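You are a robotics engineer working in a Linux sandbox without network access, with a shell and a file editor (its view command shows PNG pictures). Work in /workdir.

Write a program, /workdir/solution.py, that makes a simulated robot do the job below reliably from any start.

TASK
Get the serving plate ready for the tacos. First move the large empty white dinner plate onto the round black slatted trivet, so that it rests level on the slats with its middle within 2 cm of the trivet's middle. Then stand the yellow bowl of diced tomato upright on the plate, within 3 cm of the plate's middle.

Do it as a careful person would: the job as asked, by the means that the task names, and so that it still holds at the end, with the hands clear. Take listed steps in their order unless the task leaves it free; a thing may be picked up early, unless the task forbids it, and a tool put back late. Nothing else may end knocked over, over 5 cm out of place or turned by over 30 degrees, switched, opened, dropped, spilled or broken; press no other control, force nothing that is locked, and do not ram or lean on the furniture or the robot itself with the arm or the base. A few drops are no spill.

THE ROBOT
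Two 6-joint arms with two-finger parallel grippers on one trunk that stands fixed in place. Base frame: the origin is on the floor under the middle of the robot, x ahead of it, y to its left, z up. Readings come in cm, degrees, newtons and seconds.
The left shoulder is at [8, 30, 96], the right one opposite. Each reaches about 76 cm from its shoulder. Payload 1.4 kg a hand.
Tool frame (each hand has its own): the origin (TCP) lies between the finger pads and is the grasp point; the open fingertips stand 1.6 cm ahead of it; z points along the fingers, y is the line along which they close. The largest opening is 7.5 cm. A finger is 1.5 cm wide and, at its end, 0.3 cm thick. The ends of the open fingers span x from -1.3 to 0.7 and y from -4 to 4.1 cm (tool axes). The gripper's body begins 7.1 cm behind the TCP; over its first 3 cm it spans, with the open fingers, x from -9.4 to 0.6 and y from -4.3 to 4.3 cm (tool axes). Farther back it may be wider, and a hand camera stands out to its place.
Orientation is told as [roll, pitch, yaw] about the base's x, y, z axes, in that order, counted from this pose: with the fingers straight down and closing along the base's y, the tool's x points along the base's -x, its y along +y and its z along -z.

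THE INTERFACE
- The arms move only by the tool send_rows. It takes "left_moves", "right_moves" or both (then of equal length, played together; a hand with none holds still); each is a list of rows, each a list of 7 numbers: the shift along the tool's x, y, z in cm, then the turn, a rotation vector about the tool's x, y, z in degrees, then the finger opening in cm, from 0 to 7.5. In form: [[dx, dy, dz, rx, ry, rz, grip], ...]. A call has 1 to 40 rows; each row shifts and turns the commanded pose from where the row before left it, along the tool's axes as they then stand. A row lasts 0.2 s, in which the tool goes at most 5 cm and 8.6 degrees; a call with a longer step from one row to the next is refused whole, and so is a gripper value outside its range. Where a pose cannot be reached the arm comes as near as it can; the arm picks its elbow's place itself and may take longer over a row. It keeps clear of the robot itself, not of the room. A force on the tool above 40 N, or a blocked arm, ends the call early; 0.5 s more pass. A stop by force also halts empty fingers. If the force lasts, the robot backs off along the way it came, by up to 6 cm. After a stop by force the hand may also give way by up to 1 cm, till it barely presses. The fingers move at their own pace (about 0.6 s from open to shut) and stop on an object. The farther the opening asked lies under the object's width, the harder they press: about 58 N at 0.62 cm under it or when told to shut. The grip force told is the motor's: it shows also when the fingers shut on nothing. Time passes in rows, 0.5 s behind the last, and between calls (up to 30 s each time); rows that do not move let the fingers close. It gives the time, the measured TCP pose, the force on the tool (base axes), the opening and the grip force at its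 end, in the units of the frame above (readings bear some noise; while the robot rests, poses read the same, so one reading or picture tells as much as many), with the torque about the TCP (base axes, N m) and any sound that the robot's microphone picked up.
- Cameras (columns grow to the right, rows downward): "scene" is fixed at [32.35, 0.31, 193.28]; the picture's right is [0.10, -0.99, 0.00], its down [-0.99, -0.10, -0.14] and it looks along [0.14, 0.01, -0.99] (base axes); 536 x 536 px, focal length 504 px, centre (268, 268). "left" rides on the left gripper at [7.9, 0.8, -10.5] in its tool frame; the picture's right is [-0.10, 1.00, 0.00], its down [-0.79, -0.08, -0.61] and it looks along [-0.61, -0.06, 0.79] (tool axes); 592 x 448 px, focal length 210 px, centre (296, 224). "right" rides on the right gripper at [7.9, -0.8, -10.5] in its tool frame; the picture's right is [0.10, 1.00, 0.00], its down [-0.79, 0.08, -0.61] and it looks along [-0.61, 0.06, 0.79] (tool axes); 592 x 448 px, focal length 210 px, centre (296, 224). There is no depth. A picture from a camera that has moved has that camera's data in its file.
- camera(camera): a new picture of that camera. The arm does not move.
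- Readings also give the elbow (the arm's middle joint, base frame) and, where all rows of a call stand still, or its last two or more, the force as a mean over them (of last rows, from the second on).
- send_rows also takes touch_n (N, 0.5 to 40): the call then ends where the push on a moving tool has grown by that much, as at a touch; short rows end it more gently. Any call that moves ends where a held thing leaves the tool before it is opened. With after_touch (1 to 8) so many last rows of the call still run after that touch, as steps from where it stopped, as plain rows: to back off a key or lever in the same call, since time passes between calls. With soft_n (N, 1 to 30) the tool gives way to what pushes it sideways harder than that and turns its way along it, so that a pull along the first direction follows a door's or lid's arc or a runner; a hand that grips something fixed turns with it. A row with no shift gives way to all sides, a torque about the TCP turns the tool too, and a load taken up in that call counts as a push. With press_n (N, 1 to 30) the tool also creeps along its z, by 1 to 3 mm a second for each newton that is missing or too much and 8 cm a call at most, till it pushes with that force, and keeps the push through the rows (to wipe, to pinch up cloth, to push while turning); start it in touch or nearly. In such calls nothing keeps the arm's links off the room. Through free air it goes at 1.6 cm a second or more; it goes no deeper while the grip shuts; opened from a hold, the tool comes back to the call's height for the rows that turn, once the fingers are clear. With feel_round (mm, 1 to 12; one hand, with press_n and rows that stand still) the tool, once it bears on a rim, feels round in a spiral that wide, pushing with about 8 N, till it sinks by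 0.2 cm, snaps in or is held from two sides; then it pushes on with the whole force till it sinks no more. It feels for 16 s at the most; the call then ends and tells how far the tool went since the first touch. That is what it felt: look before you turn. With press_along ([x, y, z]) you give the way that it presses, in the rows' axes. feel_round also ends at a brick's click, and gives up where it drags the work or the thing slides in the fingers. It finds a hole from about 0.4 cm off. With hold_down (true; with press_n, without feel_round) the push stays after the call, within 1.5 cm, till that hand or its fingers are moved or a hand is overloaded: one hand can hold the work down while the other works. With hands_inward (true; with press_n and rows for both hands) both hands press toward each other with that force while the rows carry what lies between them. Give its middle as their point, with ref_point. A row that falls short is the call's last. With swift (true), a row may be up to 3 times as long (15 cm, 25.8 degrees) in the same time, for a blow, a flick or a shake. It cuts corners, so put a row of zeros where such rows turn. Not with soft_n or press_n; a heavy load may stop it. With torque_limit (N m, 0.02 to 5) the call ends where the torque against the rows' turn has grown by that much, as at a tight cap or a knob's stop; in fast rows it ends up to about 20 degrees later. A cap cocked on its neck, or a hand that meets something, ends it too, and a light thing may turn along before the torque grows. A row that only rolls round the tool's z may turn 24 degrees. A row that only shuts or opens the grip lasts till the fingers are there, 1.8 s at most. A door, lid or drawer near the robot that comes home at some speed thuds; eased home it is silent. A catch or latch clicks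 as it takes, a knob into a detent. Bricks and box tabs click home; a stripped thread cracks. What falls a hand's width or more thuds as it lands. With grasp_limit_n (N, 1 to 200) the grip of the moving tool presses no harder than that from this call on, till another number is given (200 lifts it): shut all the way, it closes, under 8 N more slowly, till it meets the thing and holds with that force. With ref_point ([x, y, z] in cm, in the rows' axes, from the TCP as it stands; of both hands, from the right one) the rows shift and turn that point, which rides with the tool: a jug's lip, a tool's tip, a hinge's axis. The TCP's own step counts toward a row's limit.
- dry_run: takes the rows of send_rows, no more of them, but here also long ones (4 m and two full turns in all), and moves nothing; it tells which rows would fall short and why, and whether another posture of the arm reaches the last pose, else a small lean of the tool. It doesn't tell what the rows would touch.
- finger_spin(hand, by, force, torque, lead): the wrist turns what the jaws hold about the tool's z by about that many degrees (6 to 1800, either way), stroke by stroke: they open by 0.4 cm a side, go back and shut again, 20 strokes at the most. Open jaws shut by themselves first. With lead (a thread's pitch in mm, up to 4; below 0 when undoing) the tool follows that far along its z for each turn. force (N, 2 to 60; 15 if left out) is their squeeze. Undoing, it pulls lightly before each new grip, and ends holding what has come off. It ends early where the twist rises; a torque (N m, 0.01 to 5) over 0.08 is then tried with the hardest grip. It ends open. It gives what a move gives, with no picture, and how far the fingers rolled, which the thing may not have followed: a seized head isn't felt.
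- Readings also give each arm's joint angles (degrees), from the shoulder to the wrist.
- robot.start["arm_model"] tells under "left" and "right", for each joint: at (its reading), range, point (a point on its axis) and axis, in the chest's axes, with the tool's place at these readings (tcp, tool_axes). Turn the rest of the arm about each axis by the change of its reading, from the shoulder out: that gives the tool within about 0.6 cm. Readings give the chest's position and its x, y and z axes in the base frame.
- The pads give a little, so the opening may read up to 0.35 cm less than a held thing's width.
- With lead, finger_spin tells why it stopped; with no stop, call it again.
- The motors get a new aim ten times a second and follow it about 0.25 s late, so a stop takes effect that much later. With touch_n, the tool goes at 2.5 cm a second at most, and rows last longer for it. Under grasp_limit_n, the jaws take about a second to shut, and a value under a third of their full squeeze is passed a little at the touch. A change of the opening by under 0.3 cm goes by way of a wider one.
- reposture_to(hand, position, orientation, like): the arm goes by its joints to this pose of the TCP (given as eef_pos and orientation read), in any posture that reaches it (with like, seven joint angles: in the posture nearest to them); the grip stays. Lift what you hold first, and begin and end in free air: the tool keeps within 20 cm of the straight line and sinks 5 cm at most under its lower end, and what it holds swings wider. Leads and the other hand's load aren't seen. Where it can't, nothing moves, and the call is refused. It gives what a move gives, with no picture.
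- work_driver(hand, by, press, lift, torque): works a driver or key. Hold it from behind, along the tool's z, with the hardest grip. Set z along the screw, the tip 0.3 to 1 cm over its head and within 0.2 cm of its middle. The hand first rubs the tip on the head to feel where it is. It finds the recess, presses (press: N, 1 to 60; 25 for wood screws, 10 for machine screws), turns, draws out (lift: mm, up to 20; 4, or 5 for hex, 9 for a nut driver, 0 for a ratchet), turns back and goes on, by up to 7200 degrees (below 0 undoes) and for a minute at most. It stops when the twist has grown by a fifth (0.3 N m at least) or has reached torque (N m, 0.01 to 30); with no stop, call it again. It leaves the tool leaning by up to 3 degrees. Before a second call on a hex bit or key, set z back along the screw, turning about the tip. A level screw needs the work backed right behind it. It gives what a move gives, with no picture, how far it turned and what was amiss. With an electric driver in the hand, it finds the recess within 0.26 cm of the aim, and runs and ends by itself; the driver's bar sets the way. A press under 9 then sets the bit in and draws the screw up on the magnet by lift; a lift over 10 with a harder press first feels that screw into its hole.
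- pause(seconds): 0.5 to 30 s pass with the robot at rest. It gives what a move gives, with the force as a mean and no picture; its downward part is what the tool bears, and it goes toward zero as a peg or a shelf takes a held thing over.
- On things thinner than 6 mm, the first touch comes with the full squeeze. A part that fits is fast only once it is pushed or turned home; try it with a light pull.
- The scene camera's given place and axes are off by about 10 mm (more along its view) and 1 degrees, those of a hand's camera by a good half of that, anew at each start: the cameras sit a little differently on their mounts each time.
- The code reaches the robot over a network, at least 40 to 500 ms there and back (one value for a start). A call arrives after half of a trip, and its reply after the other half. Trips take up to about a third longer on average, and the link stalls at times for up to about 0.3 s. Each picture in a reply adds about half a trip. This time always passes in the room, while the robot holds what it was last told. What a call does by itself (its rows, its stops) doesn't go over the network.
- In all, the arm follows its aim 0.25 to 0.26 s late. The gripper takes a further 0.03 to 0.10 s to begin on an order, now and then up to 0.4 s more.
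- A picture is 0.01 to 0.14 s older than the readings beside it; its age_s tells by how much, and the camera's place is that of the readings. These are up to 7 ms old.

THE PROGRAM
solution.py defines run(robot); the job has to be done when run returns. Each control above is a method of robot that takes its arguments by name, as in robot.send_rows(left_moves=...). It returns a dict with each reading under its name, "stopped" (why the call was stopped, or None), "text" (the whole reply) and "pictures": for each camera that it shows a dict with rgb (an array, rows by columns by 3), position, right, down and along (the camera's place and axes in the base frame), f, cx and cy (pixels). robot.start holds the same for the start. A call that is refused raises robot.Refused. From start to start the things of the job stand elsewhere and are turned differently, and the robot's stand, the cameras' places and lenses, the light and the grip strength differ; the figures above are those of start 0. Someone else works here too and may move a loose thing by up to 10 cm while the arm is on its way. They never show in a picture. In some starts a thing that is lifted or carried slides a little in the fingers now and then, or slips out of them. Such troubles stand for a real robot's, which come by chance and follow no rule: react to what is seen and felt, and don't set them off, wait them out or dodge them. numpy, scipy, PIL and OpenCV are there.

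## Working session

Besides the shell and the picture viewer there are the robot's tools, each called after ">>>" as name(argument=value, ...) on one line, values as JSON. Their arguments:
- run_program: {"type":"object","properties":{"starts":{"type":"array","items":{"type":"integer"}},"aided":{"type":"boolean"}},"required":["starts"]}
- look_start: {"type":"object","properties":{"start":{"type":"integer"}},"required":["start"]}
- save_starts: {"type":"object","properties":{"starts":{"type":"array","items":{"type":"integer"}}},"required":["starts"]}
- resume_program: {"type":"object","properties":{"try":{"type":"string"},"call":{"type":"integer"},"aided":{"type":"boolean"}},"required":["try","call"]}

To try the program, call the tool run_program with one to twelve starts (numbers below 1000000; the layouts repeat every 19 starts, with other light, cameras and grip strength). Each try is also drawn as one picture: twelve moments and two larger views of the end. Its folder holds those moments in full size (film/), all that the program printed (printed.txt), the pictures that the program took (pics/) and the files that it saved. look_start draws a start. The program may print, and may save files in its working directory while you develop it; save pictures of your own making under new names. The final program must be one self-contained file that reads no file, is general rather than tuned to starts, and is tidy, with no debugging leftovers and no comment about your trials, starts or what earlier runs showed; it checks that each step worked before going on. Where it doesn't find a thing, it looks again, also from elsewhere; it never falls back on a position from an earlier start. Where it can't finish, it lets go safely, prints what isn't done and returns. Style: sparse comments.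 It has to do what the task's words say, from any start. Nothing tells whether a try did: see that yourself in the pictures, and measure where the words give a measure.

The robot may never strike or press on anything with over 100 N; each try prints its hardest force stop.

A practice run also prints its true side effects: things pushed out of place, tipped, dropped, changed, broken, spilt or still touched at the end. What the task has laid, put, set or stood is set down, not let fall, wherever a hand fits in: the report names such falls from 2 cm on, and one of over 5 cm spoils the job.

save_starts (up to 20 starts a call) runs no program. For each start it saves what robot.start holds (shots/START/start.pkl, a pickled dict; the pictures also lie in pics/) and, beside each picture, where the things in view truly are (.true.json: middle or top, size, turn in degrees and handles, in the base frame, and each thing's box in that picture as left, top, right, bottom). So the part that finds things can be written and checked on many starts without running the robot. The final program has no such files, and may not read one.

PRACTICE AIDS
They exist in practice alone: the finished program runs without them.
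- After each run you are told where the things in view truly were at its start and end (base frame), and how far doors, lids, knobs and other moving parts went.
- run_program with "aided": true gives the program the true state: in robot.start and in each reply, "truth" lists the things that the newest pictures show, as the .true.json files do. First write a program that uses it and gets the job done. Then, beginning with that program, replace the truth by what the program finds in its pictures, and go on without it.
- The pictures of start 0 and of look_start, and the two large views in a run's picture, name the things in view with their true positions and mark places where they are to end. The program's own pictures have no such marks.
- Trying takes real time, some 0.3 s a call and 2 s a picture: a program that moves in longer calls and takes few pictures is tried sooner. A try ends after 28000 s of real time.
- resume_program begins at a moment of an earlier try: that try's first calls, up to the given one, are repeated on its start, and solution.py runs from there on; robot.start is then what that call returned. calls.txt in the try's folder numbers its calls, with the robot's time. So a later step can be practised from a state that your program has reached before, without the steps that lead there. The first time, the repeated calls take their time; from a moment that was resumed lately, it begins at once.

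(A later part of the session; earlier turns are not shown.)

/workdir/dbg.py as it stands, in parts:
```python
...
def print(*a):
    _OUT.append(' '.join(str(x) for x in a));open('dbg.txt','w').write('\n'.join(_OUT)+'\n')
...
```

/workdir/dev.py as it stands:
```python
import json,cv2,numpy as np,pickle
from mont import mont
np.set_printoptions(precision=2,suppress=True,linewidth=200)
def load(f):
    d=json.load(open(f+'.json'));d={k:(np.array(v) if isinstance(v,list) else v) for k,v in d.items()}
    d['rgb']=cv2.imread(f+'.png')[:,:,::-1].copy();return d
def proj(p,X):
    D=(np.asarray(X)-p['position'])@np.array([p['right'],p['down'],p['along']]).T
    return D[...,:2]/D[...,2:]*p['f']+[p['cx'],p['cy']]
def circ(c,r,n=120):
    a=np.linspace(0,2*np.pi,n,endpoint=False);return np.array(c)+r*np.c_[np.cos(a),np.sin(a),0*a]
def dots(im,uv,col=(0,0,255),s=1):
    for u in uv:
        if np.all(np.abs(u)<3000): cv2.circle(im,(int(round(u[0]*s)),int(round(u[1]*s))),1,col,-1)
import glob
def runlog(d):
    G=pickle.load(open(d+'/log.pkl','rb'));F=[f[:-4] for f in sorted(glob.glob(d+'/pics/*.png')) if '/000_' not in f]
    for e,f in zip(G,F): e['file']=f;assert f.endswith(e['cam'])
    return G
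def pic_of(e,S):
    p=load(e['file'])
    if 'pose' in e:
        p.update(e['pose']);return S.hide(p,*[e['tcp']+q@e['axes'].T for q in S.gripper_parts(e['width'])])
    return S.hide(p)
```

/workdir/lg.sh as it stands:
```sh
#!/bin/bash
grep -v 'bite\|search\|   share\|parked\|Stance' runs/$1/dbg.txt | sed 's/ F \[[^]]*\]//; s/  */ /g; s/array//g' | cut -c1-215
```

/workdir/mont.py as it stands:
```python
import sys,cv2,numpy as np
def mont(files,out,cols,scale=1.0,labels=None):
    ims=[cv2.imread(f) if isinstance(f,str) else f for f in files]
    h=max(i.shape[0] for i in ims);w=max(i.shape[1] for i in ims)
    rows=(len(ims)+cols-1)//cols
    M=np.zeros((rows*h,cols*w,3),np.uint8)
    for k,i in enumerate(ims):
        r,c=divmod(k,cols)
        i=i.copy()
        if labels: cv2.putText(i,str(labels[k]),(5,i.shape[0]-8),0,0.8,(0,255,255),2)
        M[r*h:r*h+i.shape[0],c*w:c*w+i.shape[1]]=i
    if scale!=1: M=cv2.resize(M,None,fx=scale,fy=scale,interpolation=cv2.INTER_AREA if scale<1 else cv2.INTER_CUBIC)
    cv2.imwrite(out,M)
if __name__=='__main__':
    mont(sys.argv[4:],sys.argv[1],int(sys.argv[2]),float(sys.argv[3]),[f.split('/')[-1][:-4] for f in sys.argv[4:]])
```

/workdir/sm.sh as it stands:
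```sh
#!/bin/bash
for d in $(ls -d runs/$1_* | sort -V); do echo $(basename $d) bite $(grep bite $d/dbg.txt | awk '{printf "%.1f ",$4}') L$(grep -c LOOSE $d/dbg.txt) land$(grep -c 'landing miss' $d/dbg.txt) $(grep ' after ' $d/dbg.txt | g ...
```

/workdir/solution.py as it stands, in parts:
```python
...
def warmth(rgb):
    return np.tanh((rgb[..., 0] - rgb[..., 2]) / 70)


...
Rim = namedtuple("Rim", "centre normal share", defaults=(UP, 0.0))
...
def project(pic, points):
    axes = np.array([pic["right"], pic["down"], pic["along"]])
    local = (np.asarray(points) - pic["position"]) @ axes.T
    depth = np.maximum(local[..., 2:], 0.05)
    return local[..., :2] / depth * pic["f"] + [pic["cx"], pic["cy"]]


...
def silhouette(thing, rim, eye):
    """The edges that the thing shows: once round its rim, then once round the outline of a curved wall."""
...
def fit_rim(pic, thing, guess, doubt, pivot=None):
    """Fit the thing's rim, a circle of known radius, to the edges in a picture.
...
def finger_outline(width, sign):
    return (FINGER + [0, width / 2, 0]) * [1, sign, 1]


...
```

>>> run_program(starts=[19,20,12,25,26,27,28,29,30,31,32,34], aided=true)

```text
start 19: the program ran to its end; ended at 97 s after 63 calls; force stops 0; side effects: none; picture: runs/022_start19/film.png
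truly, at the start (base frame, cm): dinner plate middle [52.1, -25.7, 91.2], turned 10.0 degrees; trivet middle [49.3, 6.3, 90.8], turned -169.0 degrees; tomato bowl middle [64.2, 26.3, 92.6], turned 43.0 degrees; packet drawer middle [59.6, -33.9, 74.2], slid to 0.0 (shut 0.0, open 34.0); utensil drawer middle [59.6, 50.6, 74.2], slid to 0.0 (shut 0.0, open 34.0); linen drawer middle [59.6, 8.4, 74.2], slid to 0.0 (shut 0.0, open 34.0)
truly, at the end (base frame, cm): dinner plate middle [49.8, 6.3, 92.8], turned 43.0 degrees; trivet middle [49.3, 6.3, 90.8], turned -169.0 degrees; tomato bowl middle [50.6, 6.1, 94.7], turned 12.0 degrees
truly, parts that move: packet drawer slides from 0 (shut) to 340 (open) mm: 0 at the start, 0 to 0 on the way, 0 at the end; utensil drawer slides from 0 (shut) to 340 (open) mm: 0 at the start, 0 to 0 on the way, 0 at the end; linen drawer slides from 0 (shut) to 340 (open) mm: 0 at the start, 0 to 0 on the way, 0 at the end; lid release button slides from 0 (shut) to 4 (open) mm: -0 at the start, -0 to -0 on the way, -0 at the end
Setback: the bowl does not sit firmly in the fingers
Done: the plate is on the trivet and the bowl stands on the plate.

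start 20: the program ran to its end; ended at 119 s after 63 calls; force stops 0; side effects: none; picture: runs/022_start20/film.png
truly, at the start (base frame, cm): dinner plate middle [52.3, -28.8, 91.2], turned 14.0 degrees; trivet middle [49.9, 7.9, 90.8], turned 71.0 degrees; tomato bowl middle [51.3, 30.1, 92.6], turned 29.0 degrees; packet drawer middle [59.6, -28.9, 74.2], slid to 0.0 (shut 0.0, open 34.0); linen drawer middle [59.6, 13.4, 74.2], slid to 0.0 (shut 0.0, open 34.0); utensil drawer middle [59.6, 55.6, 74.2], slid to 0.0 (shut 0.0, open 34.0)
truly, at the end (base frame, cm): dinner plate middle [50.4, 7.4, 92.8], turned 50.0 degrees; trivet middle [49.9, 7.9, 90.8], turned 71.0 degrees; tomato bowl middle [51.6, 7.4, 94.7], turned -5.0 degrees; packet drawer middle [59.6, -28.9, 74.2], slid to 0.0 (shut 0.0, open 34.0); black air fryer plug middle [69.0, -48.8, 106.2], turned -180.0 degrees
truly, parts that move: packet drawer slides from 0 (shut) to 340 (open) mm: 0 at the start, 0 to 0 on the way, 0 at the end; linen drawer slides from 0 (shut) to 340 (open) mm: 0 at the start, 0 to 0 on the way, 0 at the end; utensil drawer slides from 0 (shut) to 340 (open) mm: 0 at the start, 0 to 0 on the way, 0 at the end; lid release button slides from 0 (shut) to 4 (open) mm: -0 at the start, -0 to -0 on the way, -0 at the end; cook button slides from 0 (shut) to 2 (open) mm: -0 at the start, -0 to -0 on the way, -0 at the end
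Done: the plate is on the trivet and the bowl stands on the plate.

start 12: the program ran to its end; ended at 91 s after 67 calls; force stops 0; side effects: none; picture: runs/022_start12/film.png
truly, at the start (base frame, cm): dinner plate middle [49.1, -39.7, 91.2], turned -89.0 degrees; trivet middle [42.9, 5.5, 90.8], turned -91.0 degrees; tomato bowl middle [54.9, 30.1, 92.6], turned 76.0 degrees; utensil drawer middle [54.6, 45.6, 74.2], slid to 0.0 (shut 0.0, open 34.0); packet drawer middle [54.6, -38.9, 74.2], slid to 0.0 (shut 0.0, open 34.0); linen drawer middle [54.6, 3.4, 74.2], slid to 0.0 (shut 0.0, open 34.0); small bowl middle [67.0, 49.5, 92.0], turned -90.0 degrees
truly, at the end (base frame, cm): dinner plate middle [43.4, 5.2, 92.8], turned -32.0 degrees; tomato bowl middle [44.5, 5.2, 94.7], turned 40.0 degrees; packet drawer middle [54.6, -38.9, 74.2], slid to 0.0 (shut 0.0, open 34.0); utensil drawer middle [54.6, 45.6, 74.2], slid to 0.0 (shut 0.0, open 34.0); black air fryer plug middle [64.0, -58.8, 106.2], turned -180.0 degrees
truly, parts that move: utensil drawer slides from 0 (shut) to 340 (open) mm: 0 at the start, 0 to 0 on the way, 0 at the end; packet drawer slides from 0 (shut) to 340 (open) mm: 0 at the start, 0 to 0 on the way, 0 at the end; linen drawer slides from 0 (shut) to 340 (open) mm: 0 at the start, 0 to 0 on the way, 0 at the end; lid release button slides from 0 (shut) to 4 (open) mm: -0 at the start, -0 to -0 on the way, -0 at the end
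Done: the plate is on the trivet and the bowl stands on the plate.

start 25: the program ran to its end; ended at 166 s after 90 calls; force stops 0; side effects: none; picture: runs/022_start25/film.png
truly, at the start (base frame, cm): dinner plate middle [47.0, -41.4, 91.2], turned -173.0 degrees; trivet middle [50.5, -11.3, 90.8], turned 60.0 degrees; tomato bowl middle [55.0, 29.2, 92.6], turned 37.0 degrees; utensil drawer middle [54.6, 40.6, 74.2], slid to 0.0 (shut 0.0, open 34.0); packet drawer middle [54.6, -43.9, 74.2], slid to 0.0 (shut 0.0, open 34.0); small bowl middle [67.0, 44.5, 92.0], turned -90.0 degrees; linen drawer middle [54.6, -1.6, 74.2], slid to 0.0 (shut 0.0, open 34.0)
truly, at the end (base frame, cm): dinner plate middle [50.0, -11.2, 92.8], turned -137.0 degrees; tomato bowl middle [49.9, -11.2, 94.7], turned -4.0 degrees; packet drawer middle [54.6, -43.9, 74.2], slid to 0.0 (shut 0.0, open 34.0); small bowl middle [67.0, 44.5, 92.0], turned -90.0 degrees
truly, parts that move: utensil drawer slides from 0 (shut) to 340 (open) mm: 0 at the start, 0 to 0 on the way, 0 at the end; packet drawer slides from 0 (shut) to 340 (open) mm: 0 at the start, 0 to 0 on the way, 0 at the end; linen drawer slides from 0 (shut) to 340 (open) mm: 0 at the start, 0 to 0 on the way, 0 at the end; cook button slides from 0 (shut) to 2 (open) mm: -0 at the start, -0 to -0 on the way, -0 at the end; lid release button slides from 0 (shut) to 4 (open) mm: -0 at the start, -0 to -0 on the way, -0 at the end; warm button slides from 0 (shut) to 2 (open) mm: -0 at the start, -0 to -0 on the way, -0 at the end
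Setback: the bowl does not sit firmly in the fingers
Done: the plate is on the trivet and the bowl stands on the plate.

start 26: the program ran to its end; ended at 85 s after 63 calls; force stops 0; side effects: none; picture: runs/022_start26/film.png
truly, at the start (base frame, cm): dinner plate middle [47.1, -29.1, 91.2], turned -166.0 degrees; trivet middle [52.8, -0.4, 90.8], turned -100.0 degrees; tomato bowl middle [42.9, 31.8, 92.6], turned 87.0 degrees; utensil drawer middle [54.6, 50.6, 74.2], slid to 0.0 (shut 0.0, open 34.0); linen drawer middle [54.6, 8.4, 74.2], slid to 0.0 (shut 0.0, open 34.0); packet drawer middle [54.6, -33.9, 74.2], slid to 0.0 (shut 0.0, open 34.0)
truly, at the end (base frame, cm): dinner plate middle [52.6, -0.4, 92.8], turned -139.0 degrees; tomato bowl middle [52.2, -0.8, 94.7], turned 38.0 degrees; packet drawer middle [54.6, -33.9, 74.2], slid to 0.0 (shut 0.0, open 34.0); black air fryer plug middle [64.0, -53.8, 106.2], turned -180.0 degrees
truly, parts that move: utensil drawer slides from 0 (shut) to 340 (open) mm: 0 at the start, 0 to 0 on the way, 0 at the end; linen drawer slides from 0 (shut) to 340 (open) mm: 0 at the start, 0 to 0 on the way, 0 at the end; packet drawer slides from 0 (shut) to 340 (open) mm: 0 at the start, 0 to 0 on the way, 0 at the end; cook button slides from 0 (shut) to 2 (open) mm: -0 at the start, -0 to -0 on the way, -0 at the end; lid release button slides from 0 (shut) to 4 (open) mm: -0 at the start, -0 to -0 on the way, -0 at the end; warm button slides from 0 (shut) to 2 (open) mm: -0 at the start, -0 to -0 on the way, -0 at the end
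Done: the plate is on the trivet and the bowl stands on the plate.

start 27: the program ran to its end; ended at 143 s after 67 calls; force stops 0; side effects: none; picture: runs/022_start27/film.png
truly, at the start (base frame, cm): dinner plate middle [55.0, -23.0, 91.2], turned -90.0 degrees; trivet middle [54.3, 4.1, 90.8], turned 130.0 degrees; tomato bowl middle [66.0, 30.2, 92.6], turned 100.0 degrees; packet drawer middle [59.6, -28.9, 74.2], slid to 0.0 (shut 0.0, open 34.0); linen drawer middle [59.6, 13.4, 74.2], slid to 0.0 (shut 0.0, open 34.0); utensil drawer middle [59.6, 55.6, 74.2], slid to 0.0 (shut 0.0, open 34.0)
truly, at the end (base frame, cm): dinner plate middle [54.4, 4.2, 92.8], turned -62.0 degrees; tomato bowl middle [54.2, 4.1, 94.7], turned 65.0 degrees; black air fryer plug middle [69.0, -48.8, 106.2], turned -180.0 degrees; packet drawer middle [59.6, -28.9, 74.2], slid to 0.0 (shut 0.0, open 34.0)
truly, parts that move: packet drawer slides from 0 (shut) to 340 (open) mm: 0 at the start, 0 to 0 on the way, 0 at the end; linen drawer slides from 0 (shut) to 340 (open) mm: 0 at the start, 0 to 0 on the way, 0 at the end; utensil drawer slides from 0 (shut) to 340 (open) mm: 0 at the start, 0 to 0 on the way, 0 at the end; cook button slides from 0 (shut) to 2 (open) mm: -0 at the start, -0 to -0 on the way, -0 at the end; lid release button slides from 0 (shut) to 4 (open) mm: -0 at the start, -0 to -0 on the way, -0 at the end; warm button slides from 0 (shut) to 2 (open) mm: -0 at the start, -0 to -0 on the way, -0 at the end
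Done: the plate is on the trivet and the bowl stands on the plate.

start 28: the program ran to its end; ended at 100 s after 75 calls; force stops 0; side effects: none; picture: runs/022_start28/film.png
truly, at the start (base frame, cm): dinner plate middle [46.3, -17.1, 91.2], turned -175.0 degrees; trivet middle [44.8, 8.5, 90.8], turned -13.0 degrees; tomato bowl middle [55.6, 27.7, 92.6], turned -78.0 degrees; packet drawer middle [54.6, -28.9, 74.2], slid to 0.0 (shut 0.0, open 34.0); linen drawer middle [54.6, 13.4, 74.2], slid to 0.0 (shut 0.0, open 34.0); utensil drawer middle [54.6, 55.6, 74.2], slid to 0.0 (shut 0.0, open 34.0)
truly, at the end (base frame, cm): dinner plate middle [44.8, 8.4, 92.8], turned -151.0 degrees; tomato bowl middle [45.8, 8.0, 94.7], turned -112.0 degrees; black air fryer plug middle [64.0, -48.8, 106.2], turned -180.0 degrees; packet drawer middle [54.6, -28.9, 74.2], slid to 0.0 (shut 0.0, open 34.0)
truly, parts that move: packet drawer slides from 0 (shut) to 340 (open) mm: 0 at the start, 0 to 0 on the way, 0 at the end; linen drawer slides from 0 (shut) to 340 (open) mm: 0 at the start, 0 to 0 on the way, 0 at the end; utensil drawer slides from 0 (shut) to 340 (open) mm: 0 at the start, 0 to 0 on the way, 0 at the end; cook button slides from 0 (shut) to 2 (open) mm: -0 at the start, -0 to -0 on the way, -0 at the end; warm button slides from 0 (shut) to 2 (open) mm: -0 at the start, -0 to -0 on the way, -0 at the end; lid release button slides from 0 (shut) to 4 (open) mm: -0 at the start, -0 to -0 on the way, -0 at the end
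Setback: the plate is not where it was
Done: the plate is on the trivet and the bowl stands on the plate.

start 29: the program ran to its end; ended at 189 s after 119 calls; force stops 0; side effects: none; picture: runs/022_start29/film.png
truly, at the start (base frame, cm): dinner plate middle [48.0, -21.4, 91.2], turned -9.0 degrees; trivet middle [51.2, 8.7, 90.8], turned -24.0 degrees; tomato bowl middle [57.0, 28.8, 92.6], turned -14.0 degrees; packet drawer middle [54.6, -33.9, 74.2], slid to 0.0 (shut 0.0, open 34.0); utensil drawer middle [54.6, 50.6, 74.2], slid to 0.0 (shut 0.0, open 34.0); linen drawer middle [54.6, 8.4, 74.2], slid to 0.0 (shut 0.0, open 34.0); small bowl middle [67.0, 54.5, 92.0], turned -90.0 degrees
truly, at the end (base frame, cm): dinner plate middle [51.6, 8.3, 92.8], turned 47.0 degrees; trivet middle [51.2, 8.7, 90.8], turned -24.0 degrees; tomato bowl middle [52.1, 7.5, 94.7], turned -45.0 degrees; packet drawer middle [54.6, -33.9, 74.2], slid to 0.0 (shut 0.0, open 34.0); black air fryer plug middle [64.0, -53.8, 106.2], turned -180.0 degrees
truly, parts that move: packet drawer slides from 0 (shut) to 340 (open) mm: 0 at the start, 0 to 0 on the way, 0 at the end; utensil drawer slides from 0 (shut) to 340 (open) mm: 0 at the start, 0 to 0 on the way, 0 at the end; linen drawer slides from 0 (shut) to 340 (open) mm: 0 at the start, 0 to 0 on the way, 0 at the end; cook button slides from 0 (shut) to 2 (open) mm: -0 at the start, -0 to -0 on the way, -0 at the end; lid release button slides from 0 (shut) to 4 (open) mm: -0 at the start, -0 to -0 on the way, -0 at the end
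Setback: a pose was out of reach
Setback: the bowl does not sit firmly in the fingers
Done: the plate is on the trivet and the bowl stands on the plate.

start 30: the program ran to its end; ended at 110 s after 66 calls; force stops 0; side effects: none; picture: runs/022_start30/film.png
truly, at the start (base frame, cm): dinner plate middle [53.5, -31.7, 91.2], turned 0.0 degrees; trivet middle [47.5, -5.3, 90.8], turned 150.0 degrees; tomato bowl middle [63.1, 34.4, 92.6], turned 172.0 degrees; packet drawer middle [59.6, -38.9, 74.2], slid to 0.0 (shut 0.0, open 34.0); utensil drawer middle [59.6, 45.6, 74.2], slid to 0.0 (shut 0.0, open 34.0); linen drawer middle [59.6, 3.4, 74.2], slid to 0.0 (shut 0.0, open 34.0)
truly, at the end (base frame, cm): dinner plate middle [48.0, -4.8, 92.8], turned 31.0 degrees; tomato bowl middle [48.7, -4.8, 94.7], turned 120.0 degrees
truly, parts that move: packet drawer slides from 0 (shut) to 340 (open) mm: 0 at the start, 0 to 0 on the way, 0 at the end; utensil drawer slides from 0 (shut) to 340 (open) mm: 0 at the start, 0 to 0 on the way, 0 at the end; linen drawer slides from 0 (shut) to 340 (open) mm: 0 at the start, 0 to 0 on the way, 0 at the end; lid release button slides from 0 (shut) to 4 (open) mm: -0 at the start, -0 to -0 on the way, -0 at the end; cook button slides from 0 (shut) to 2 (open) mm: -0 at the start, -0 to -0 on the way, -0 at the end; warm button slides from 0 (shut) to 2 (open) mm: -0 at the start, -0 to -0 on the way, -0 at the end
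Done: the plate is on the trivet and the bowl stands on the plate.

start 31: the program ran to its end; ended at 104 s after 68 calls; force stops 0; side effects: none; picture: runs/022_start31/film.png
truly, at the start (base frame, cm): dinner plate middle [49.1, -39.7, 91.2], turned -89.0 degrees; trivet middle [42.9, 5.5, 90.8], turned -91.0 degrees; tomato bowl middle [54.9, 30.1, 92.6], turned 76.0 degrees; utensil drawer middle [54.6, 45.6, 74.2], slid to 0.0 (shut 0.0, open 34.0); packet drawer middle [54.6, -38.9, 74.2], slid to 0.0 (shut 0.0, open 34.0); linen drawer middle [54.6, 3.4, 74.2], slid to 0.0 (shut 0.0, open 34.0); small bowl middle [67.0, 49.5, 92.0], turned -90.0 degrees
truly, at the end (base frame, cm): dinner plate middle [43.0, 5.2, 92.8], turned -33.0 degrees; tomato bowl middle [44.3, 5.1, 94.7], turned 37.0 degrees; packet drawer middle [54.6, -38.9, 74.2], slid to 0.0 (shut 0.0, open 34.0); black air fryer plug middle [64.0, -58.8, 106.2], turned -180.0 degrees
truly, parts that move: utensil drawer slides from 0 (shut) to 340 (open) mm: 0 at the start, 0 to 0 on the way, 0 at the end; packet drawer slides from 0 (shut) to 340 (open) mm: 0 at the start, 0 to 0 on the way, 0 at the end; linen drawer slides from 0 (shut) to 340 (open) mm: 0 at the start, 0 to 0 on the way, 0 at the end; lid release button slides from 0 (shut) to 4 (open) mm: -0 at the start, -0 to -0 on the way, -0 at the end
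Done: the plate is on the trivet and the bowl stands on the plate.

start 32: the program ran to its end; ended at 92 s after 67 calls; force stops 0; side effects: none; picture: runs/022_start32/film.png
truly, at the start (base frame, cm): dinner plate middle [50.0, -38.6, 91.2], turned 94.0 degrees; trivet middle [45.1, -3.1, 90.8], turned -80.0 degrees; tomato bowl middle [56.2, 15.2, 92.6], turned 26.0 degrees; packet drawer middle [54.6, -38.9, 74.2], slid to 0.0 (shut 0.0, open 34.0); utensil drawer middle [54.6, 45.6, 74.2], slid to 0.0 (shut 0.0, open 34.0); linen drawer middle [54.6, 3.4, 74.2], slid to 0.0 (shut 0.0, open 34.0); small bowl middle [67.0, 49.5, 92.0], turned -90.0 degrees
truly, at the end (base frame, cm): dinner plate middle [45.2, -3.2, 92.8], turned 143.0 degrees; tomato bowl middle [44.8, -3.3, 94.7], turned -2.0 degrees; packet drawer middle [54.6, -38.9, 74.2], slid to 0.0 (shut 0.0, open 34.0); black air fryer plug middle [64.0, -58.8, 106.2], turned -180.0 degrees
truly, parts that move: packet drawer slides from 0 (shut) to 340 (open) mm: 0 at the start, 0 to 0 on the way, 0 at the end; utensil drawer slides from 0 (shut) to 340 (open) mm: 0 at the start, 0 to 0 on the way, 0 at the end; linen drawer slides from 0 (shut) to 340 (open) mm: 0 at the start, 0 to 0 on the way, 0 at the end; lid release button slides from 0 (shut) to 4 (open) mm: -0 at the start, -0 to -0 on the way, -0 at the end; cook button slides from 0 (shut) to 2 (open) mm: -0 at the start, -0 to -0 on the way, -0 at the end
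Done: the plate is on the trivet and the bowl stands on the plate.

start 34: the program ran to its end; ended at 140 s after 92 calls; force stops 0; side effects: none; picture: runs/022_start34/film.png
truly, at the start (base frame, cm): dinner plate middle [53.6, -16.2, 91.2], turned 5.0 degrees; trivet middle [59.9, 22.1, 90.8], turned 37.0 degrees; tomato bowl middle [56.2, 40.9, 92.6], turned 82.0 degrees; packet drawer middle [59.6, -28.9, 74.2], slid to 0.0 (shut 0.0, open 34.0); linen drawer middle [59.6, 13.4, 74.2], slid to 0.0 (shut 0.0, open 34.0); utensil drawer middle [59.6, 55.6, 74.2], slid to 0.0 (shut 0.0, open 34.0)
truly, at the end (base frame, cm): dinner plate middle [59.7, 22.3, 92.8], turned 38.0 degrees; tomato bowl middle [59.7, 21.9, 94.7], turned 57.0 degrees
truly, parts that move: packet drawer slides from 0 (shut) to 340 (open) mm: 0 at the start, 0 to 0 on the way, 0 at the end; linen drawer slides from 0 (shut) to 340 (open) mm: 0 at the start, 0 to 0 on the way, 0 at the end; utensil drawer slides from 0 (shut) to 340 (open) mm: 0 at the start, 0 to 0 on the way, 0 at the end; lid release button slides from 0 (shut) to 4 (open) mm: -0 at the start, -0 to -0 on the way, -0 at the end; cook button slides from 0 (shut) to 2 (open) mm: -0 at the start, -0 to -0 on the way, -0 at the end; warm button slides from 0 (shut) to 2 (open) mm: -0 at the start, -0 to -0 on the way, -0 at the end
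Done: the plate is on the trivet and the bowl stands on the plate.
```

```bash
cd /workdir; ./sm.sh 022
```

```text
022_start12 bite 4.1 4.1 4.0 4.1 4.0 3.8 2.3 2.6 2.7 2.7 2.2 2.1 2.0 L0 land1 tilt 1.0 tilt 0.9 true 0 0 0
022_start19 bite 3.8 3.8 3.7 3.7 3.6 3.5 2.1 1.7 1.6 1.1 1.0 L0 land1 tilt 0.7 true 0 0 0
022_start20 bite 3.9 3.8 3.7 3.8 3.7 3.5 2.4 2.4 2.3 2.3 2.3 L0 land1 tilt 1.0 tilt 1.4 true 0 0 0
022_start25 bite 4.0 4.2 4.3 4.4 4.4 4.3 2.5 0.9 2.0 2.0 2.0 2.0 2.0 1.9 2.0 L0 land1 tilt 0.9 tilt 1.1 true 0 0 0
022_start26 bite 4.0 4.1 4.1 4.1 4.1 4.2 2.5 2.9 2.9 2.5 2.4 2.3 L0 land1 tilt 0.5 tilt 0.5 true 0 0 0
022_start27 bite 3.7 3.6 3.6 3.6 3.8 4.0 2.7 2.8 2.7 2.3 2.1 2.0 L0 land1 tilt 0.6 tilt 2.3 true 0 0 0
022_start28 bite 4.1 4.1 4.1 4.2 4.3 4.4 4.1 2.6 2.5 2.4 2.4 2.4 L0 land1 tilt 0.7 tilt 0.7 true 0 0 0
022_start29 bite 3.8 3.7 3.8 4.0 3.9 3.8 3.9 3.8 3.8 3.8 4.2 4.2 4.2 4.3 3.6 4.2 1.2 1.1 1.0 L0 land3 tilt 4.6 tilt 0.2 true 0 0 0
022_start30 bite 4.1 4.0 4.0 3.8 3.8 3.9 2.4 2.2 2.7 2.4 2.2 2.3 L0 land1 tilt 0.3 tilt 0.8 true 0 0 0
022_start31 bite 4.1 4.2 4.4 4.5 4.2 3.8 3.2 3.3 3.2 3.2 2.7 2.6 2.5 L0 land1 tilt 1.2 tilt 1.5 true 0 0 0
022_start32 bite 3.7 3.7 3.6 3.6 3.6 3.5 3.6 2.4 2.3 2.3 2.3 2.2 L0 land1 tilt 0.7 tilt 0.3 true 0 0 0
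022_start34 bite 2.7 2.8 4.1 4.1 4.0 4.0 4.1 3.9 4.0 4.2 4.3 2.5 2.4 2.4 2.0 1.9 1.8 L0 land1 tilt 0.4 tilt 2.8 true 0 0 0
```

```bash
cd /workdir; ./lg.sh 022_start29 | grep -v 'view[12]\|settle' | cut -c1-250; grep STOP runs/022_start29/dbg.txt | cut -c100-400
```

```text
 10.9 p1 edge 1.00
 10.9 p1 survey (('T', [51.2, 8.7, 90.8], 0), ([ 1.4 , -2.29, -0.05])) (('P', [48.0, -21.4, 91.2], 0), ([ 1.71, -2.44, 0. ])) (('B', [57.0, 28.8, 92.6], 0), ([ 1.38, -2.41, -0.07]))
 10.9 p1 route plate 0.15 right None
 15.1 p2 view0 [ 33.32 -19.64 100.85] lag [-0.11 -0.09 0.15] p 32.0 w 3.5 share 0.80 d [-2.29 3.93 1.95] tilt 2.7 err [-0.58 1.5 1.95] ('P', [48.0, -21.4, 91.2], 0)
 22.2 p5 view3 [ 36.34 -19.14 93.89] lag [0.3 0.27 0.15] p 22.1 w 3.5 share 0.60 d [ 0.1 -0.32 0.53] tilt 0.9 err [-0.97 0.7 1.67] ('P', [48.0, -21.4, 91.2], 0)
 25.4 p5 shut [ 36.55 -19.05 93.64] lag [-0.01 -0.11 0.38] p 19.6 w 0.56
 28.1 p6 inspect [ 36.13 -18.65 95.28] lag [ 0.16 -0.17 2.85] p 8.3 w 0.62 share 0.47 moved [ 0.11 -0.16 0.38] n [-1.06 1.4 ] miss [-0.3 -0.06 -0.21] err [-1.06 0.29 1.84] ('P', [48.3, -20.6, 93.1], 1)
 30.1 p7 inspect [ 35.97 -18.69 96.27] lag [ 0.2 -0. 3.33] p 9.8 w 0.62 share 0.46 moved [ 0.08 -0.12 0.01] n [0.53 1.57] miss [-0.17 0.13 0.57] err [-0.83 0.2 1.85] ('P', [48.0, -20.7, 93.8], 2)
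 32.9 p8 inspect [ 36.43 -10.63 96.66] lag [ 0.4 -0. 3. ] p 9.0 w 0.34 share 0.44 moved [-0.1 0.1 -0.31] n [0.35 0.69] miss [ 0.3 -0.03 0.32] err [-1.45 0.31 1.7 ] ('P', [49.1, -11.6, 94.2], 1)
 32.9 p9 track 0.94 offset [-3.04 2.6 1.52] togo [ 1.92 20.3 ] [ 1.58 -2.29 0.18] [ 1.4 -2.29 -0.05] ('T', [51.2, 8.7, 90.8], 0)
 36.7 p10 inspect [37.13 -4. 97.04] lag [0.41 0.07 3.43] p 7.9 w 0.35 share 0.46 moved [-0.14 0.06 0.02] n [-0.79 -0.08] miss [ 0.21 -0.02 -0.29] err [-1.63 0.38 2.11] ('P', [49.8, -3.3, 94.4], 0)
 36.7 p11 track 0.94 offset [-2.94 2.63 1.52] togo [ 1.47 11.95] [ 1.32 -2.25 0.59] [ 1.38 -2.3 -0.05] ('T', [51.2, 8.7, 90.8], 0)
 40.9 p12 inspect [38.79 5.87 96.94] lag [0.45 0.17 4.81] p 8.3 w 0.35 share 0.43 moved [ 0.05 -0.13 -0.05] n [-0.31 0.16] miss [ 0.02 0.14 -0.06] err [-1.45 0.07 2.69] ('P', [51.0, 8.6, 93.6], 1)
 40.9 p13 track 0.96 offset [-2.54 2.48 1.52] togo [0.46 0.28] [ 1.09 -2.41 1.16] [ 1.35 -2.23 -0.05] ('T', [51.2, 8.7, 90.8], 0)
 43.2 p14 inspect [38.95 6.09 96.31] lag [0.67 0.24 5.12] p 8.7 w 0.35 share 0.43 moved [0.08 0.14 0.08] n [-0.14 0.42] miss [ 0.22 -0.11 0.16] err [-1.23 0.27 2.66] ('P', [51.0, 8.8, 93.0], 1)
 47.1 p14 landed [39.09 6.46 96.19] lag [ 0.08 -0.46 -0.76] p 15.4 w 0.35
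 47.1 p15 landing miss [-0.09 -0.13 -0. ] ('P', [51.1, 8.9, 93.0], 2) ('T', [51.2, 8.7, 90.8], 0)
 49.5 p15 STOP [38.96 6.38 95.82] lag [ 0.4 -0.32 0.01] p 16.2 w 0.49 ['clock: 49.5', "right hand out of reach, approached as far as the arm can: row 1 (row 1: the arm can't take that pose from this posture; short b
 49.5 p15 SETBACK a pose was out of reach
 55.4 p16 survey (('T', [51.2, 8.7, 90.8], 0), ([ 1.35, -2.23, -0.05])) (('P', [53.0, 4.9, 92.8], 0), ([ 1.57, -2.3 , -0.1 ])) (('B', [57.0, 28.8, 92.6], 0), ([ 1.38, -2.41, -0.07]))
 55.4 p16 route plate 0.17 left None
 60.0 p17 view0 [ 37.42 3.66 102.23] lag [ 0.16 -0.33 0.27] p 32.3 w 3.5 share 0.70 d [-1.04 2.82 -1.25] tilt 4.6 err [ 0.52 0.53 -1.35] ('P', [53.0, 4.9, 92.8], 0)
 68.7 p20 view3 [43.8 5.63 93.52] lag [ 0.47 -0.16 0.06] p 21.8 w 3.5 share 0.56 d [0.2 0.03 0.27] tilt 4.4 err [ 1.38 -0.1 -1.38] ('P', [53.0, 4.9, 92.8], 0)
 72.1 p20 shut [43.58 5.7 93.04] lag [0.26 0.06 0.19] p 19.2 w 0.38
 75.1 p21 inspect [43. 6. 93.93] lag [ 0.55 -0.39 4.77] p 8.8 w 0.42 share 0.39 moved [0.1 0.04 0.09] n [ 0.07 -1.19] miss [-0.06 -0.21 0.22] err [ 1.55 -0.32 -1.09] ('P', [52.6, 5.3, 94.3], 3)
 78.0 p22 inspect [40.3 0.17 94.43] lag [ 0.68 -0.79 4.77] p 7.8 w 0.42 share 0.46 moved [ 0.06 0.06 -0.02] n [-0.7 0.68] miss [ 0.06 -0.54 -0.46] err [ 1.55 -0.32 -1.01] ('P', [49.6, -2.4, 94.9], 5)
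 78.0 p23 track 0.94 offset [ 0.14 1.88 -1.28] togo [ 1.54 11.07] [ 1.41 -2.2 0.26] [ 1.35 -2.23 -0.05] ('T', [51.2, 8.7, 90.8], 0)
 82.2 p24 inspect [41.34 8.78 93.96] lag [ 0.66 -0.13 4.53] p 8.6 w 0.42 share 0.39 moved [0.02 0.01 0.03] n [-0.12 -0.86] miss [0.1 0.14 0.13] err [ 1.76 -0.05 -1.11] ('P', [50.8, 7.9, 94.4], 3)
 82.2 p25 track 0.94 offset [ 0.32 2.22 -1.28] togo [0.31 0.81] [ 1.43 -2.26 0.17] [ 1.34 -2.25 -0.05] ('T', [51.2, 8.7, 90.8], 0)
 84.6 p26 inspect [41.51 9.53 93.85] lag [ 0.7 -0.27 4.27] p 8.3 w 0.42 share 0.41 moved [-0.02 0.15 -0.01] n [-0.26 -0.42] miss [ 0.15 -0.2 -0.2 ] err [ 1.71 0.04 -1.07] ('P', [51.0, 8.8, 94.3], 4)
 88.2 p26 landed [41.37 9.43 92.75] lag [ 0.3 -0.05 -0.11] p 17.3 w 0.36
 88.2 p27 landing miss [ 0.13 0.05 -0. ] ('P', [50.9, 8.7, 92.8], 0) ('T', [51.2, 8.7, 90.8], 0)
 93.9 p28 after [36.18 10.24 96.99] lag [ 0.11 -0.36 0.65] p 25.4 w 3.54 share 0.69 [-0.94 -0.07 -0.31] tilt 4.6 ('P', [50.9, 8.7, 92.8], 0) ('T', [51.2, 8.7, 90.8], 0) ('B', [57.0, 28.8, 92.6], 0)
 99.1 p29 survey (('T', [51.2, 8.7, 90.8], 0), ([ 1.34, -2.25, -0.05])) (('P', [50.9, 8.7, 92.8], 0), ([ 1.5, -2.3, -0.1])) (('B', [57.0, 28.8, 92.6], 0), ([ 1.37, -2.41, -0.07]))
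 99.1 p29 route plate 0.07 left None
103.7 p30 view0 [ 35.25 8. 102.38] lag [ 0.21 -0.13 0.12] p 32.2 w 3.54 share 0.69 d [-0.79 2.54 -1.48] tilt 4.4 err [ 0.71 0.24 -1.58] ('P', [50.9, 8.7, 92.8], 0)
111.1 p33 view3 [41.43 8.99 93.96] lag [ 0.34 -0.04 -0.35] p 21.9 w 3.54 share 0.57 d [0.02 0.16 0.03] tilt 0.2 err [ 1.27 -0.18 -0.86] ('P', [50.9, 8.7, 92.8], 0)
114.2 p33 shut [41.57 8.83 93.95] lag [ 0.02 0.29 -0.73] p 17.3 w 0.34
117.2 p34 inspect [41.18 8.33 95.14] lag [0.43 0.21 3.59] p 7.9 w 0.33 share 0.40 moved [-0.21 0.02 0.06] n [-0.46 0.56] miss [ 0.16 0.61 -0.64] err [ 1.13 -0.76 -0.54] ('P', [50.9, 8.3, 95.1], 1)
120.1 p35 inspect [40.48 -0.09 95.48] lag [ 0.75 -0.62 4.23] p 7.0 w 0.33 share 0.43 moved [-0.01 0.04 -0.04] n [-0.99 1.65] miss [ 0.24 -0.26 -1.11] err [ 1.12 -0.54 -0.47] ('P', [49.8, -2.5, 95.5], 2)
120.1 p36 track 0.96 offset [-0.33 1.7 -0.78] togo [ 1.3 11.18] [ 1.45 -2.24 0.31] [ 1.34 -2.25 -0.05] ('T', [51.2, 8.7, 90.8], 0)
124.1 p37 inspect [41.85 8.5 94.92] lag [0.59 0. 4.1 ] p 8.2 w 0.33 share 0.41 moved [0.02 0.11 0.04] n [-0.11 0.02] miss [ 0.07 0.33 -0.36] err [ 1.28 -0.37 -0.52] ('P', [51.4, 7.9, 94.8], 1)
124.1 p38 track 0.94 offset [-0.15 1.92 -0.78] togo [-0.31 0.85] [ 1.42 -2.29 0.26] [ 1.31 -2.24 -0.05] ('T', [51.2, 8.7, 90.8], 0)
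126.6 p39 inspect [41.88 8.91 95.06] lag [ 0.77 -0.01 3.54] p 7.2 w 0.33 share 0.41 moved [-0.07 0.13 -0.03] n [-0.91 0.9 ] miss [ 0.3 0.29 -1.06] err [ 1.13 -0.27 -0.52] ('P', [51.5, 8.4, 95.1], 1)
130.2 p39 landed [41.97 8.85 93.71] lag [ 0.23 0.18 -0.57] p 16.1 w 0.33
130.2 p40 landing miss [-0.14 0.35 -0. ] ('P', [51.6, 8.4, 93.1], 3) ('T', [51.2, 8.7, 90.8], 0)
135.9 p41 after [36.67 9.72 97.86] lag [ 0.15 -0.23 0.28] p 24.4 w 3.54 share 0.70 [-0.48 -0.2 -0.03] tilt 0.2 ('P', [51.6, 8.3, 92.8], 0) ('T', [51.2, 8.7, 90.8], 0) ('B', [57.0, 28.8, 92.6], 0)
141.3 p42 survey (('T', [51.2, 8.7, 90.8], 0), ([ 1.31, -2.24, -0.05])) (('P', [51.6, 8.3, 92.8], 0), ([ 1.49, -2.26, -0.1 ])) (('B', [57.0, 28.8, 92.6], 0), ([ 1.38, -2.41, -0.07]))
141.3 p42 route bowl 1.85 left None
146.3 p43 view0 [ 49.17 27.2 105.71] lag [ 0.23 -0.19 -0.66] p 70.3 w 3.24 share 0.61 d [-1.05 1.63 -1.3 ] tilt 9.4 err [ 0.33 -0.78 -1.37] ('B', [57.0, 28.8, 92.6], 0)
156.0 p46 view3 [52.89 29.11 92.68] lag [-0.83 0.34 -1.85] p 66.4 w 3.25 share 0.45 d [-0.22 0.1 0.41] tilt 6.9 err [ 0.29 0.09 -1.22] ('B', [57.0, 28.8, 92.6], 1)
160.4 p46 shut [51.93 29.07 92.83] lag [ 0.16 0.14 -0.05] p 70.0 w 0.88
162.9 p47 inspect [51.95 29.4 94.98] lag [1.01 0.21 1.47] p 71.4 w 0.87 share 0.47 moved [-0.77 -1.37 1.19] n [-0.98 2.33] miss [ 0.67 1.72 -1.07] err [ 0.13 0.41 -0.35] ('B', [56.3, 27.4, 94.8], 2)
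167.8 p49 inspect [52.59 30.69 98.67] lag [0.93 0.38 0.62] p 71.7 w 0.77 share 0.58 moved [0. 0.35 0.37] n [ 0.56 -0.39] miss [ 0.17 -0.07 -1.16] err [ 0.07 0.36 -0.06] ('B', [57.0, 29.0, 98.5], 3)
173.3 p50 inspect [49.16 11.66 97.88] lag [ 1.23 -0.37 0.71] p 66.0 w 0.36 share 0.69 moved [ 1.41 0.13 -2.57] n [-7.91 -0.29] miss [-1.41 -0.41 1.69] err [-0.08 0.22 -0.46] ('B', [54.0, 8.7, 96.0], 10)
173.3 p50 plate share 0.46 [-0.21 -0.21 0.85] [1.03 3.18] [ 0.2 0.03 -0.39] [-0.08 0.22 -0.46]
176.4 p51 inspect [47.92 11.04 98.94] lag [ 0.88 -0.12 1.22] p 67.8 w 0.36 share 0.72 moved [ 0.07 -0.06 -0.1 ] n [-4.66 3.33] miss [-0.13 0.44 -0.19] err [ 0.12 0.38 -0.46] ('B', [52.6, 7.8, 96.8], 6)
176.4 p51 plate share 0.38 [-0.09 -0.08 -0.01] [0.86 2.76] [ 0.11 -0.05 -0.41] [ 0.12 0.38 -0.46]
178.5 p52 inspect [47.69 11.05 98.48] lag [ 0.96 -0.15 1.01] p 68.2 w 0.36 share 0.73 moved [ 0.04 -0.05 -0.05] n [-4.53 2.73] miss [-0.02 0.34 -0.44] err [ 0.13 0.25 -0.51] ('B', [52.4, 7.9, 96.3], 6)
178.5 p52 SETBACK the bowl does not sit firmly in the fingers
181.5 p52 landed [47.69 11.31 97.15] lag [ 0.35 0.22 -0.48] p 68.8 w 0.36
188.8 p53 survey (('T', [51.2, 8.7, 90.8], 0), ([ 1.31, -2.24, -0.05])) (('P', [51.6, 8.3, 92.8], 0), ([ 1.49, -2.26, -0.1 ])) (('B', [52.1, 7.5, 94.7], 0), ([ 1.42, -2.35, -0.02]))
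 49.5', "right hand out of reach, approached as far as the arm can: row 1 (row 1: the arm can't take that pose from this posture; short by 0.0 cm and 3.0 degrees)", "right joints allow a turn about the tool's z of: [190.0, -40.0]"]
```

```bash
cd /workdir; ./lg.sh 022_start29 | grep 'p4[3-6] '; for d in runs/022_*; do ./lg.sh $(basename $d) | grep "view.*'B'" | grep -o 'share [0-9.]*\|tilt [0-9.]*' | awk '{printf "%s ",$2}'; echo; done; python3 - <<'E'
from dev import *
import solution as S
G=runlog('runs/022_start29');ims=[]
for i in range(42,48):
    e=G[i];p=pic_of(e,S);im=p['rgb'][:,:,::-1].copy();c=np.array(e['truth']['tomato bowl']['centre'])+2.52*S.UP
    r=S.fit_rim(p,S.BOWL,S.Rim(c+[1.4,-2.4,0]*np.array(i==42)),(4,1,4),e['tcp']);print(r.centre-c,np.degrees(r.normal[:2]),r.share)
    dots(im,S.project(p,S.silhouette(S.BOWL,r,p['position'])),(255,0,0))
    for s in(-1,1): dots(im,S.project(p,e['tcp']+S.finger_outline(e['width'],s)@e['axes'].T),(0,255,0))
    ims.append(im)
mont(ims,'a.png',3,0.9)
E
```

```text
146.3 p43 view0 [ 49.17 27.2 105.71] lag [ 0.23 -0.19 -0.66] p 70.3 w 3.24 share 0.61 d [-1.05 1.63 -1.3 ] tilt 9.4 err [ 0.33 -0.78 -1.37] ('B', [57.0, 28.8, 92.6], 0)
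148.4 p44 view1 [ 49.75 27.21 100.26] lag [ 0.16 0.12 -0.69] p 68.6 w 3.24 share 0.62 d [ 0.13 0.35 -0.18] tilt 8.7 err [ 0.46 -0.43 -1.56] ('B', [57.0, 28.8, 92.6], 0)
150.3 p44 settle [ 0.07 0.35 -1.01]
151.6 p45 view2 [50.78 28.1 96.88] lag [ 0.04 0.34 -1.13] p 68.4 w 3.24 share 0.52 d [ 0.06 0.42 -0.07] tilt 8.8 err [ 0.51 -0.01 -1.63] ('B', [57.0, 28.8, 92.6], 0)
153.8 p45 settle [-0.04 0.28 -1.29]
155.0 p45 settle [-0.29 0.09 -0.66]
156.0 p46 view3 [52.89 29.11 92.68] lag [-0.83 0.34 -1.85] p 66.4 w 3.25 share 0.45 d [-0.22 0.1 0.41] tilt 6.9 err [ 0.29 0.09 -1.22] ('B', [57.0, 28.8, 92.6], 1)
160.4 p46 shut [51.93 29.07 92.83] lag [ 0.16 0.14 -0.05] p 70.0 w 0.88
0.83 1.5 0.79 0.8 0.77 0.4 0.74 0.1 
0.84 3.4 0.83 0.8 0.76 0.3 0.67 0.3 
0.90 6.7 0.81 0.4 0.78 0.2 0.70 0.2 
0.92 1.2 0.81 0.2 0.81 0.1 0.79 0.3 0.92 3.0 0.85 0.5 0.80 0.3 0.77 0.2 
0.91 3.6 0.75 1.9 0.78 0.4 0.74 0.6 
0.83 4.4 0.81 2.3 0.83 0.3 0.73 0.2 
0.84 1.9 0.83 1.0 0.82 0.0 0.81 0.1 
0.61 9.4 0.62 8.7 0.52 8.8 0.45 6.9 
0.94 4.2 0.79 1.4 0.77 0.2 0.68 0.3 
0.61 10.0 0.75 4.1 0.76 0.9 0.72 2.8 
0.74 3.3 0.77 0.3 0.76 0.1 0.74 0.2 
0.80 1.1 0.76 1.4 0.79 0.2 0.72 0.3 0.79 0.9 0.82 3.6 0.81 0.6 0.76 0.6 
[ 0.33 -0.79 -1.4 ] [-1.4  -9.51] 0.6055555555555555
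[ 0.47 -0.42 -1.56] [-1.58 -8.28] 0.6055555555555555
[ 0.33  0.   -0.6 ] [1.46 1.77] 0.7777777777777778
[ 0.31  0.14 -0.69] [0.34 1.49] 0.6944444444444444
[ 2.31 -0.42 -1.65] [1.31 8.81] 0.4444444444444444Traceback (most recent call last):
  File "<stdin>", line 6, in <module>
KeyError: 'tcp'
```

View /workdir/a.png

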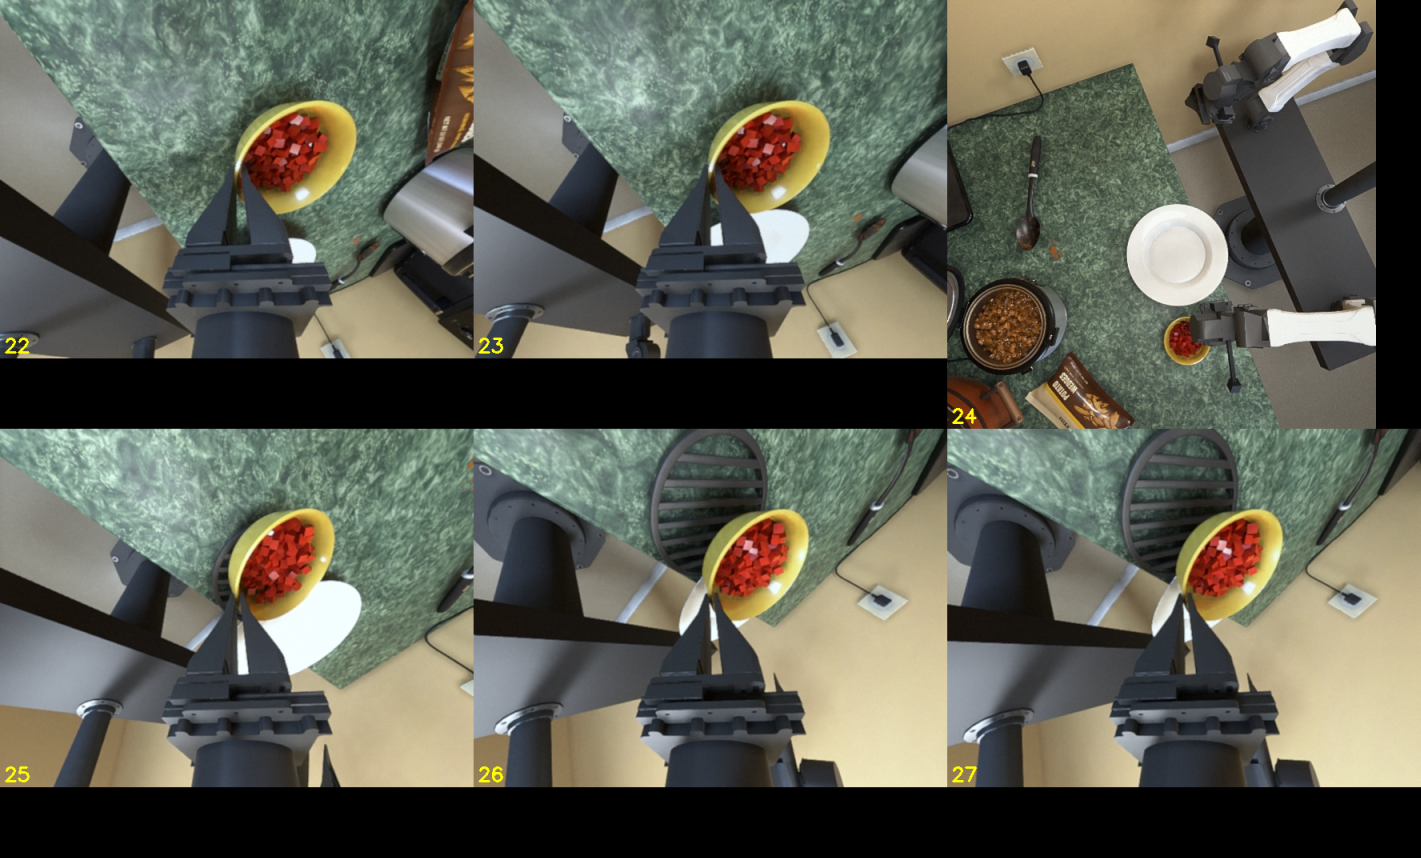

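```bash
cd /workdir; python3 - <<'E'
from dev import *
import solution as S
ims=[]
for d,i in (('29',42),('29',43),('31',17)):
    G=runlog('runs/022_start'+d)
    e=G[i];p=pic_of(e,S);im=cv2.resize(p['rgb'][:,:,::-1],None,fx=3,fy=3,interpolation=cv2.INTER_CUBIC);c=np.array(e['truth']['tomato bowl']['centre'])+2.52*S.UP
    r=S.fit_rim(p,S.BOWL,S.Rim(c+[1.4,-2.4,0]*np.array(i==42)),(4,1,4),e['tcp']);print(r.centre-c,np.degrees(r.normal[:2]),r.share)
    w=cv2.cvtColor(cv2.resize(np.uint8(127+127*S.warmth(p['rgb'].astype('f'))),None,fx=3,fy=3),cv2.COLOR_GRAY2BGR)
    dots(im,S.project(p,S.silhouette(S.BOWL,r,p['position'])),(255,0,0),3)
    u,v=(3*S.project(p,c)).astype(int);v=max(v,250)
    ims+=[im[v-250:v+250,u-250:u+250],w[v-250:v+250,u-250:u+250]]
mont(ims[::2]+ims[1::2],'a.png',3,1)
E
```

```text
[ 0.33 -0.79 -1.4 ] [-1.4  -9.51] 0.6055555555555555
[ 0.47 -0.42 -1.56] [-1.58 -8.28] 0.6055555555555555
[-0.17 -0.14  0.63] [ 0.78 -3.43] 0.7277777777777777
```

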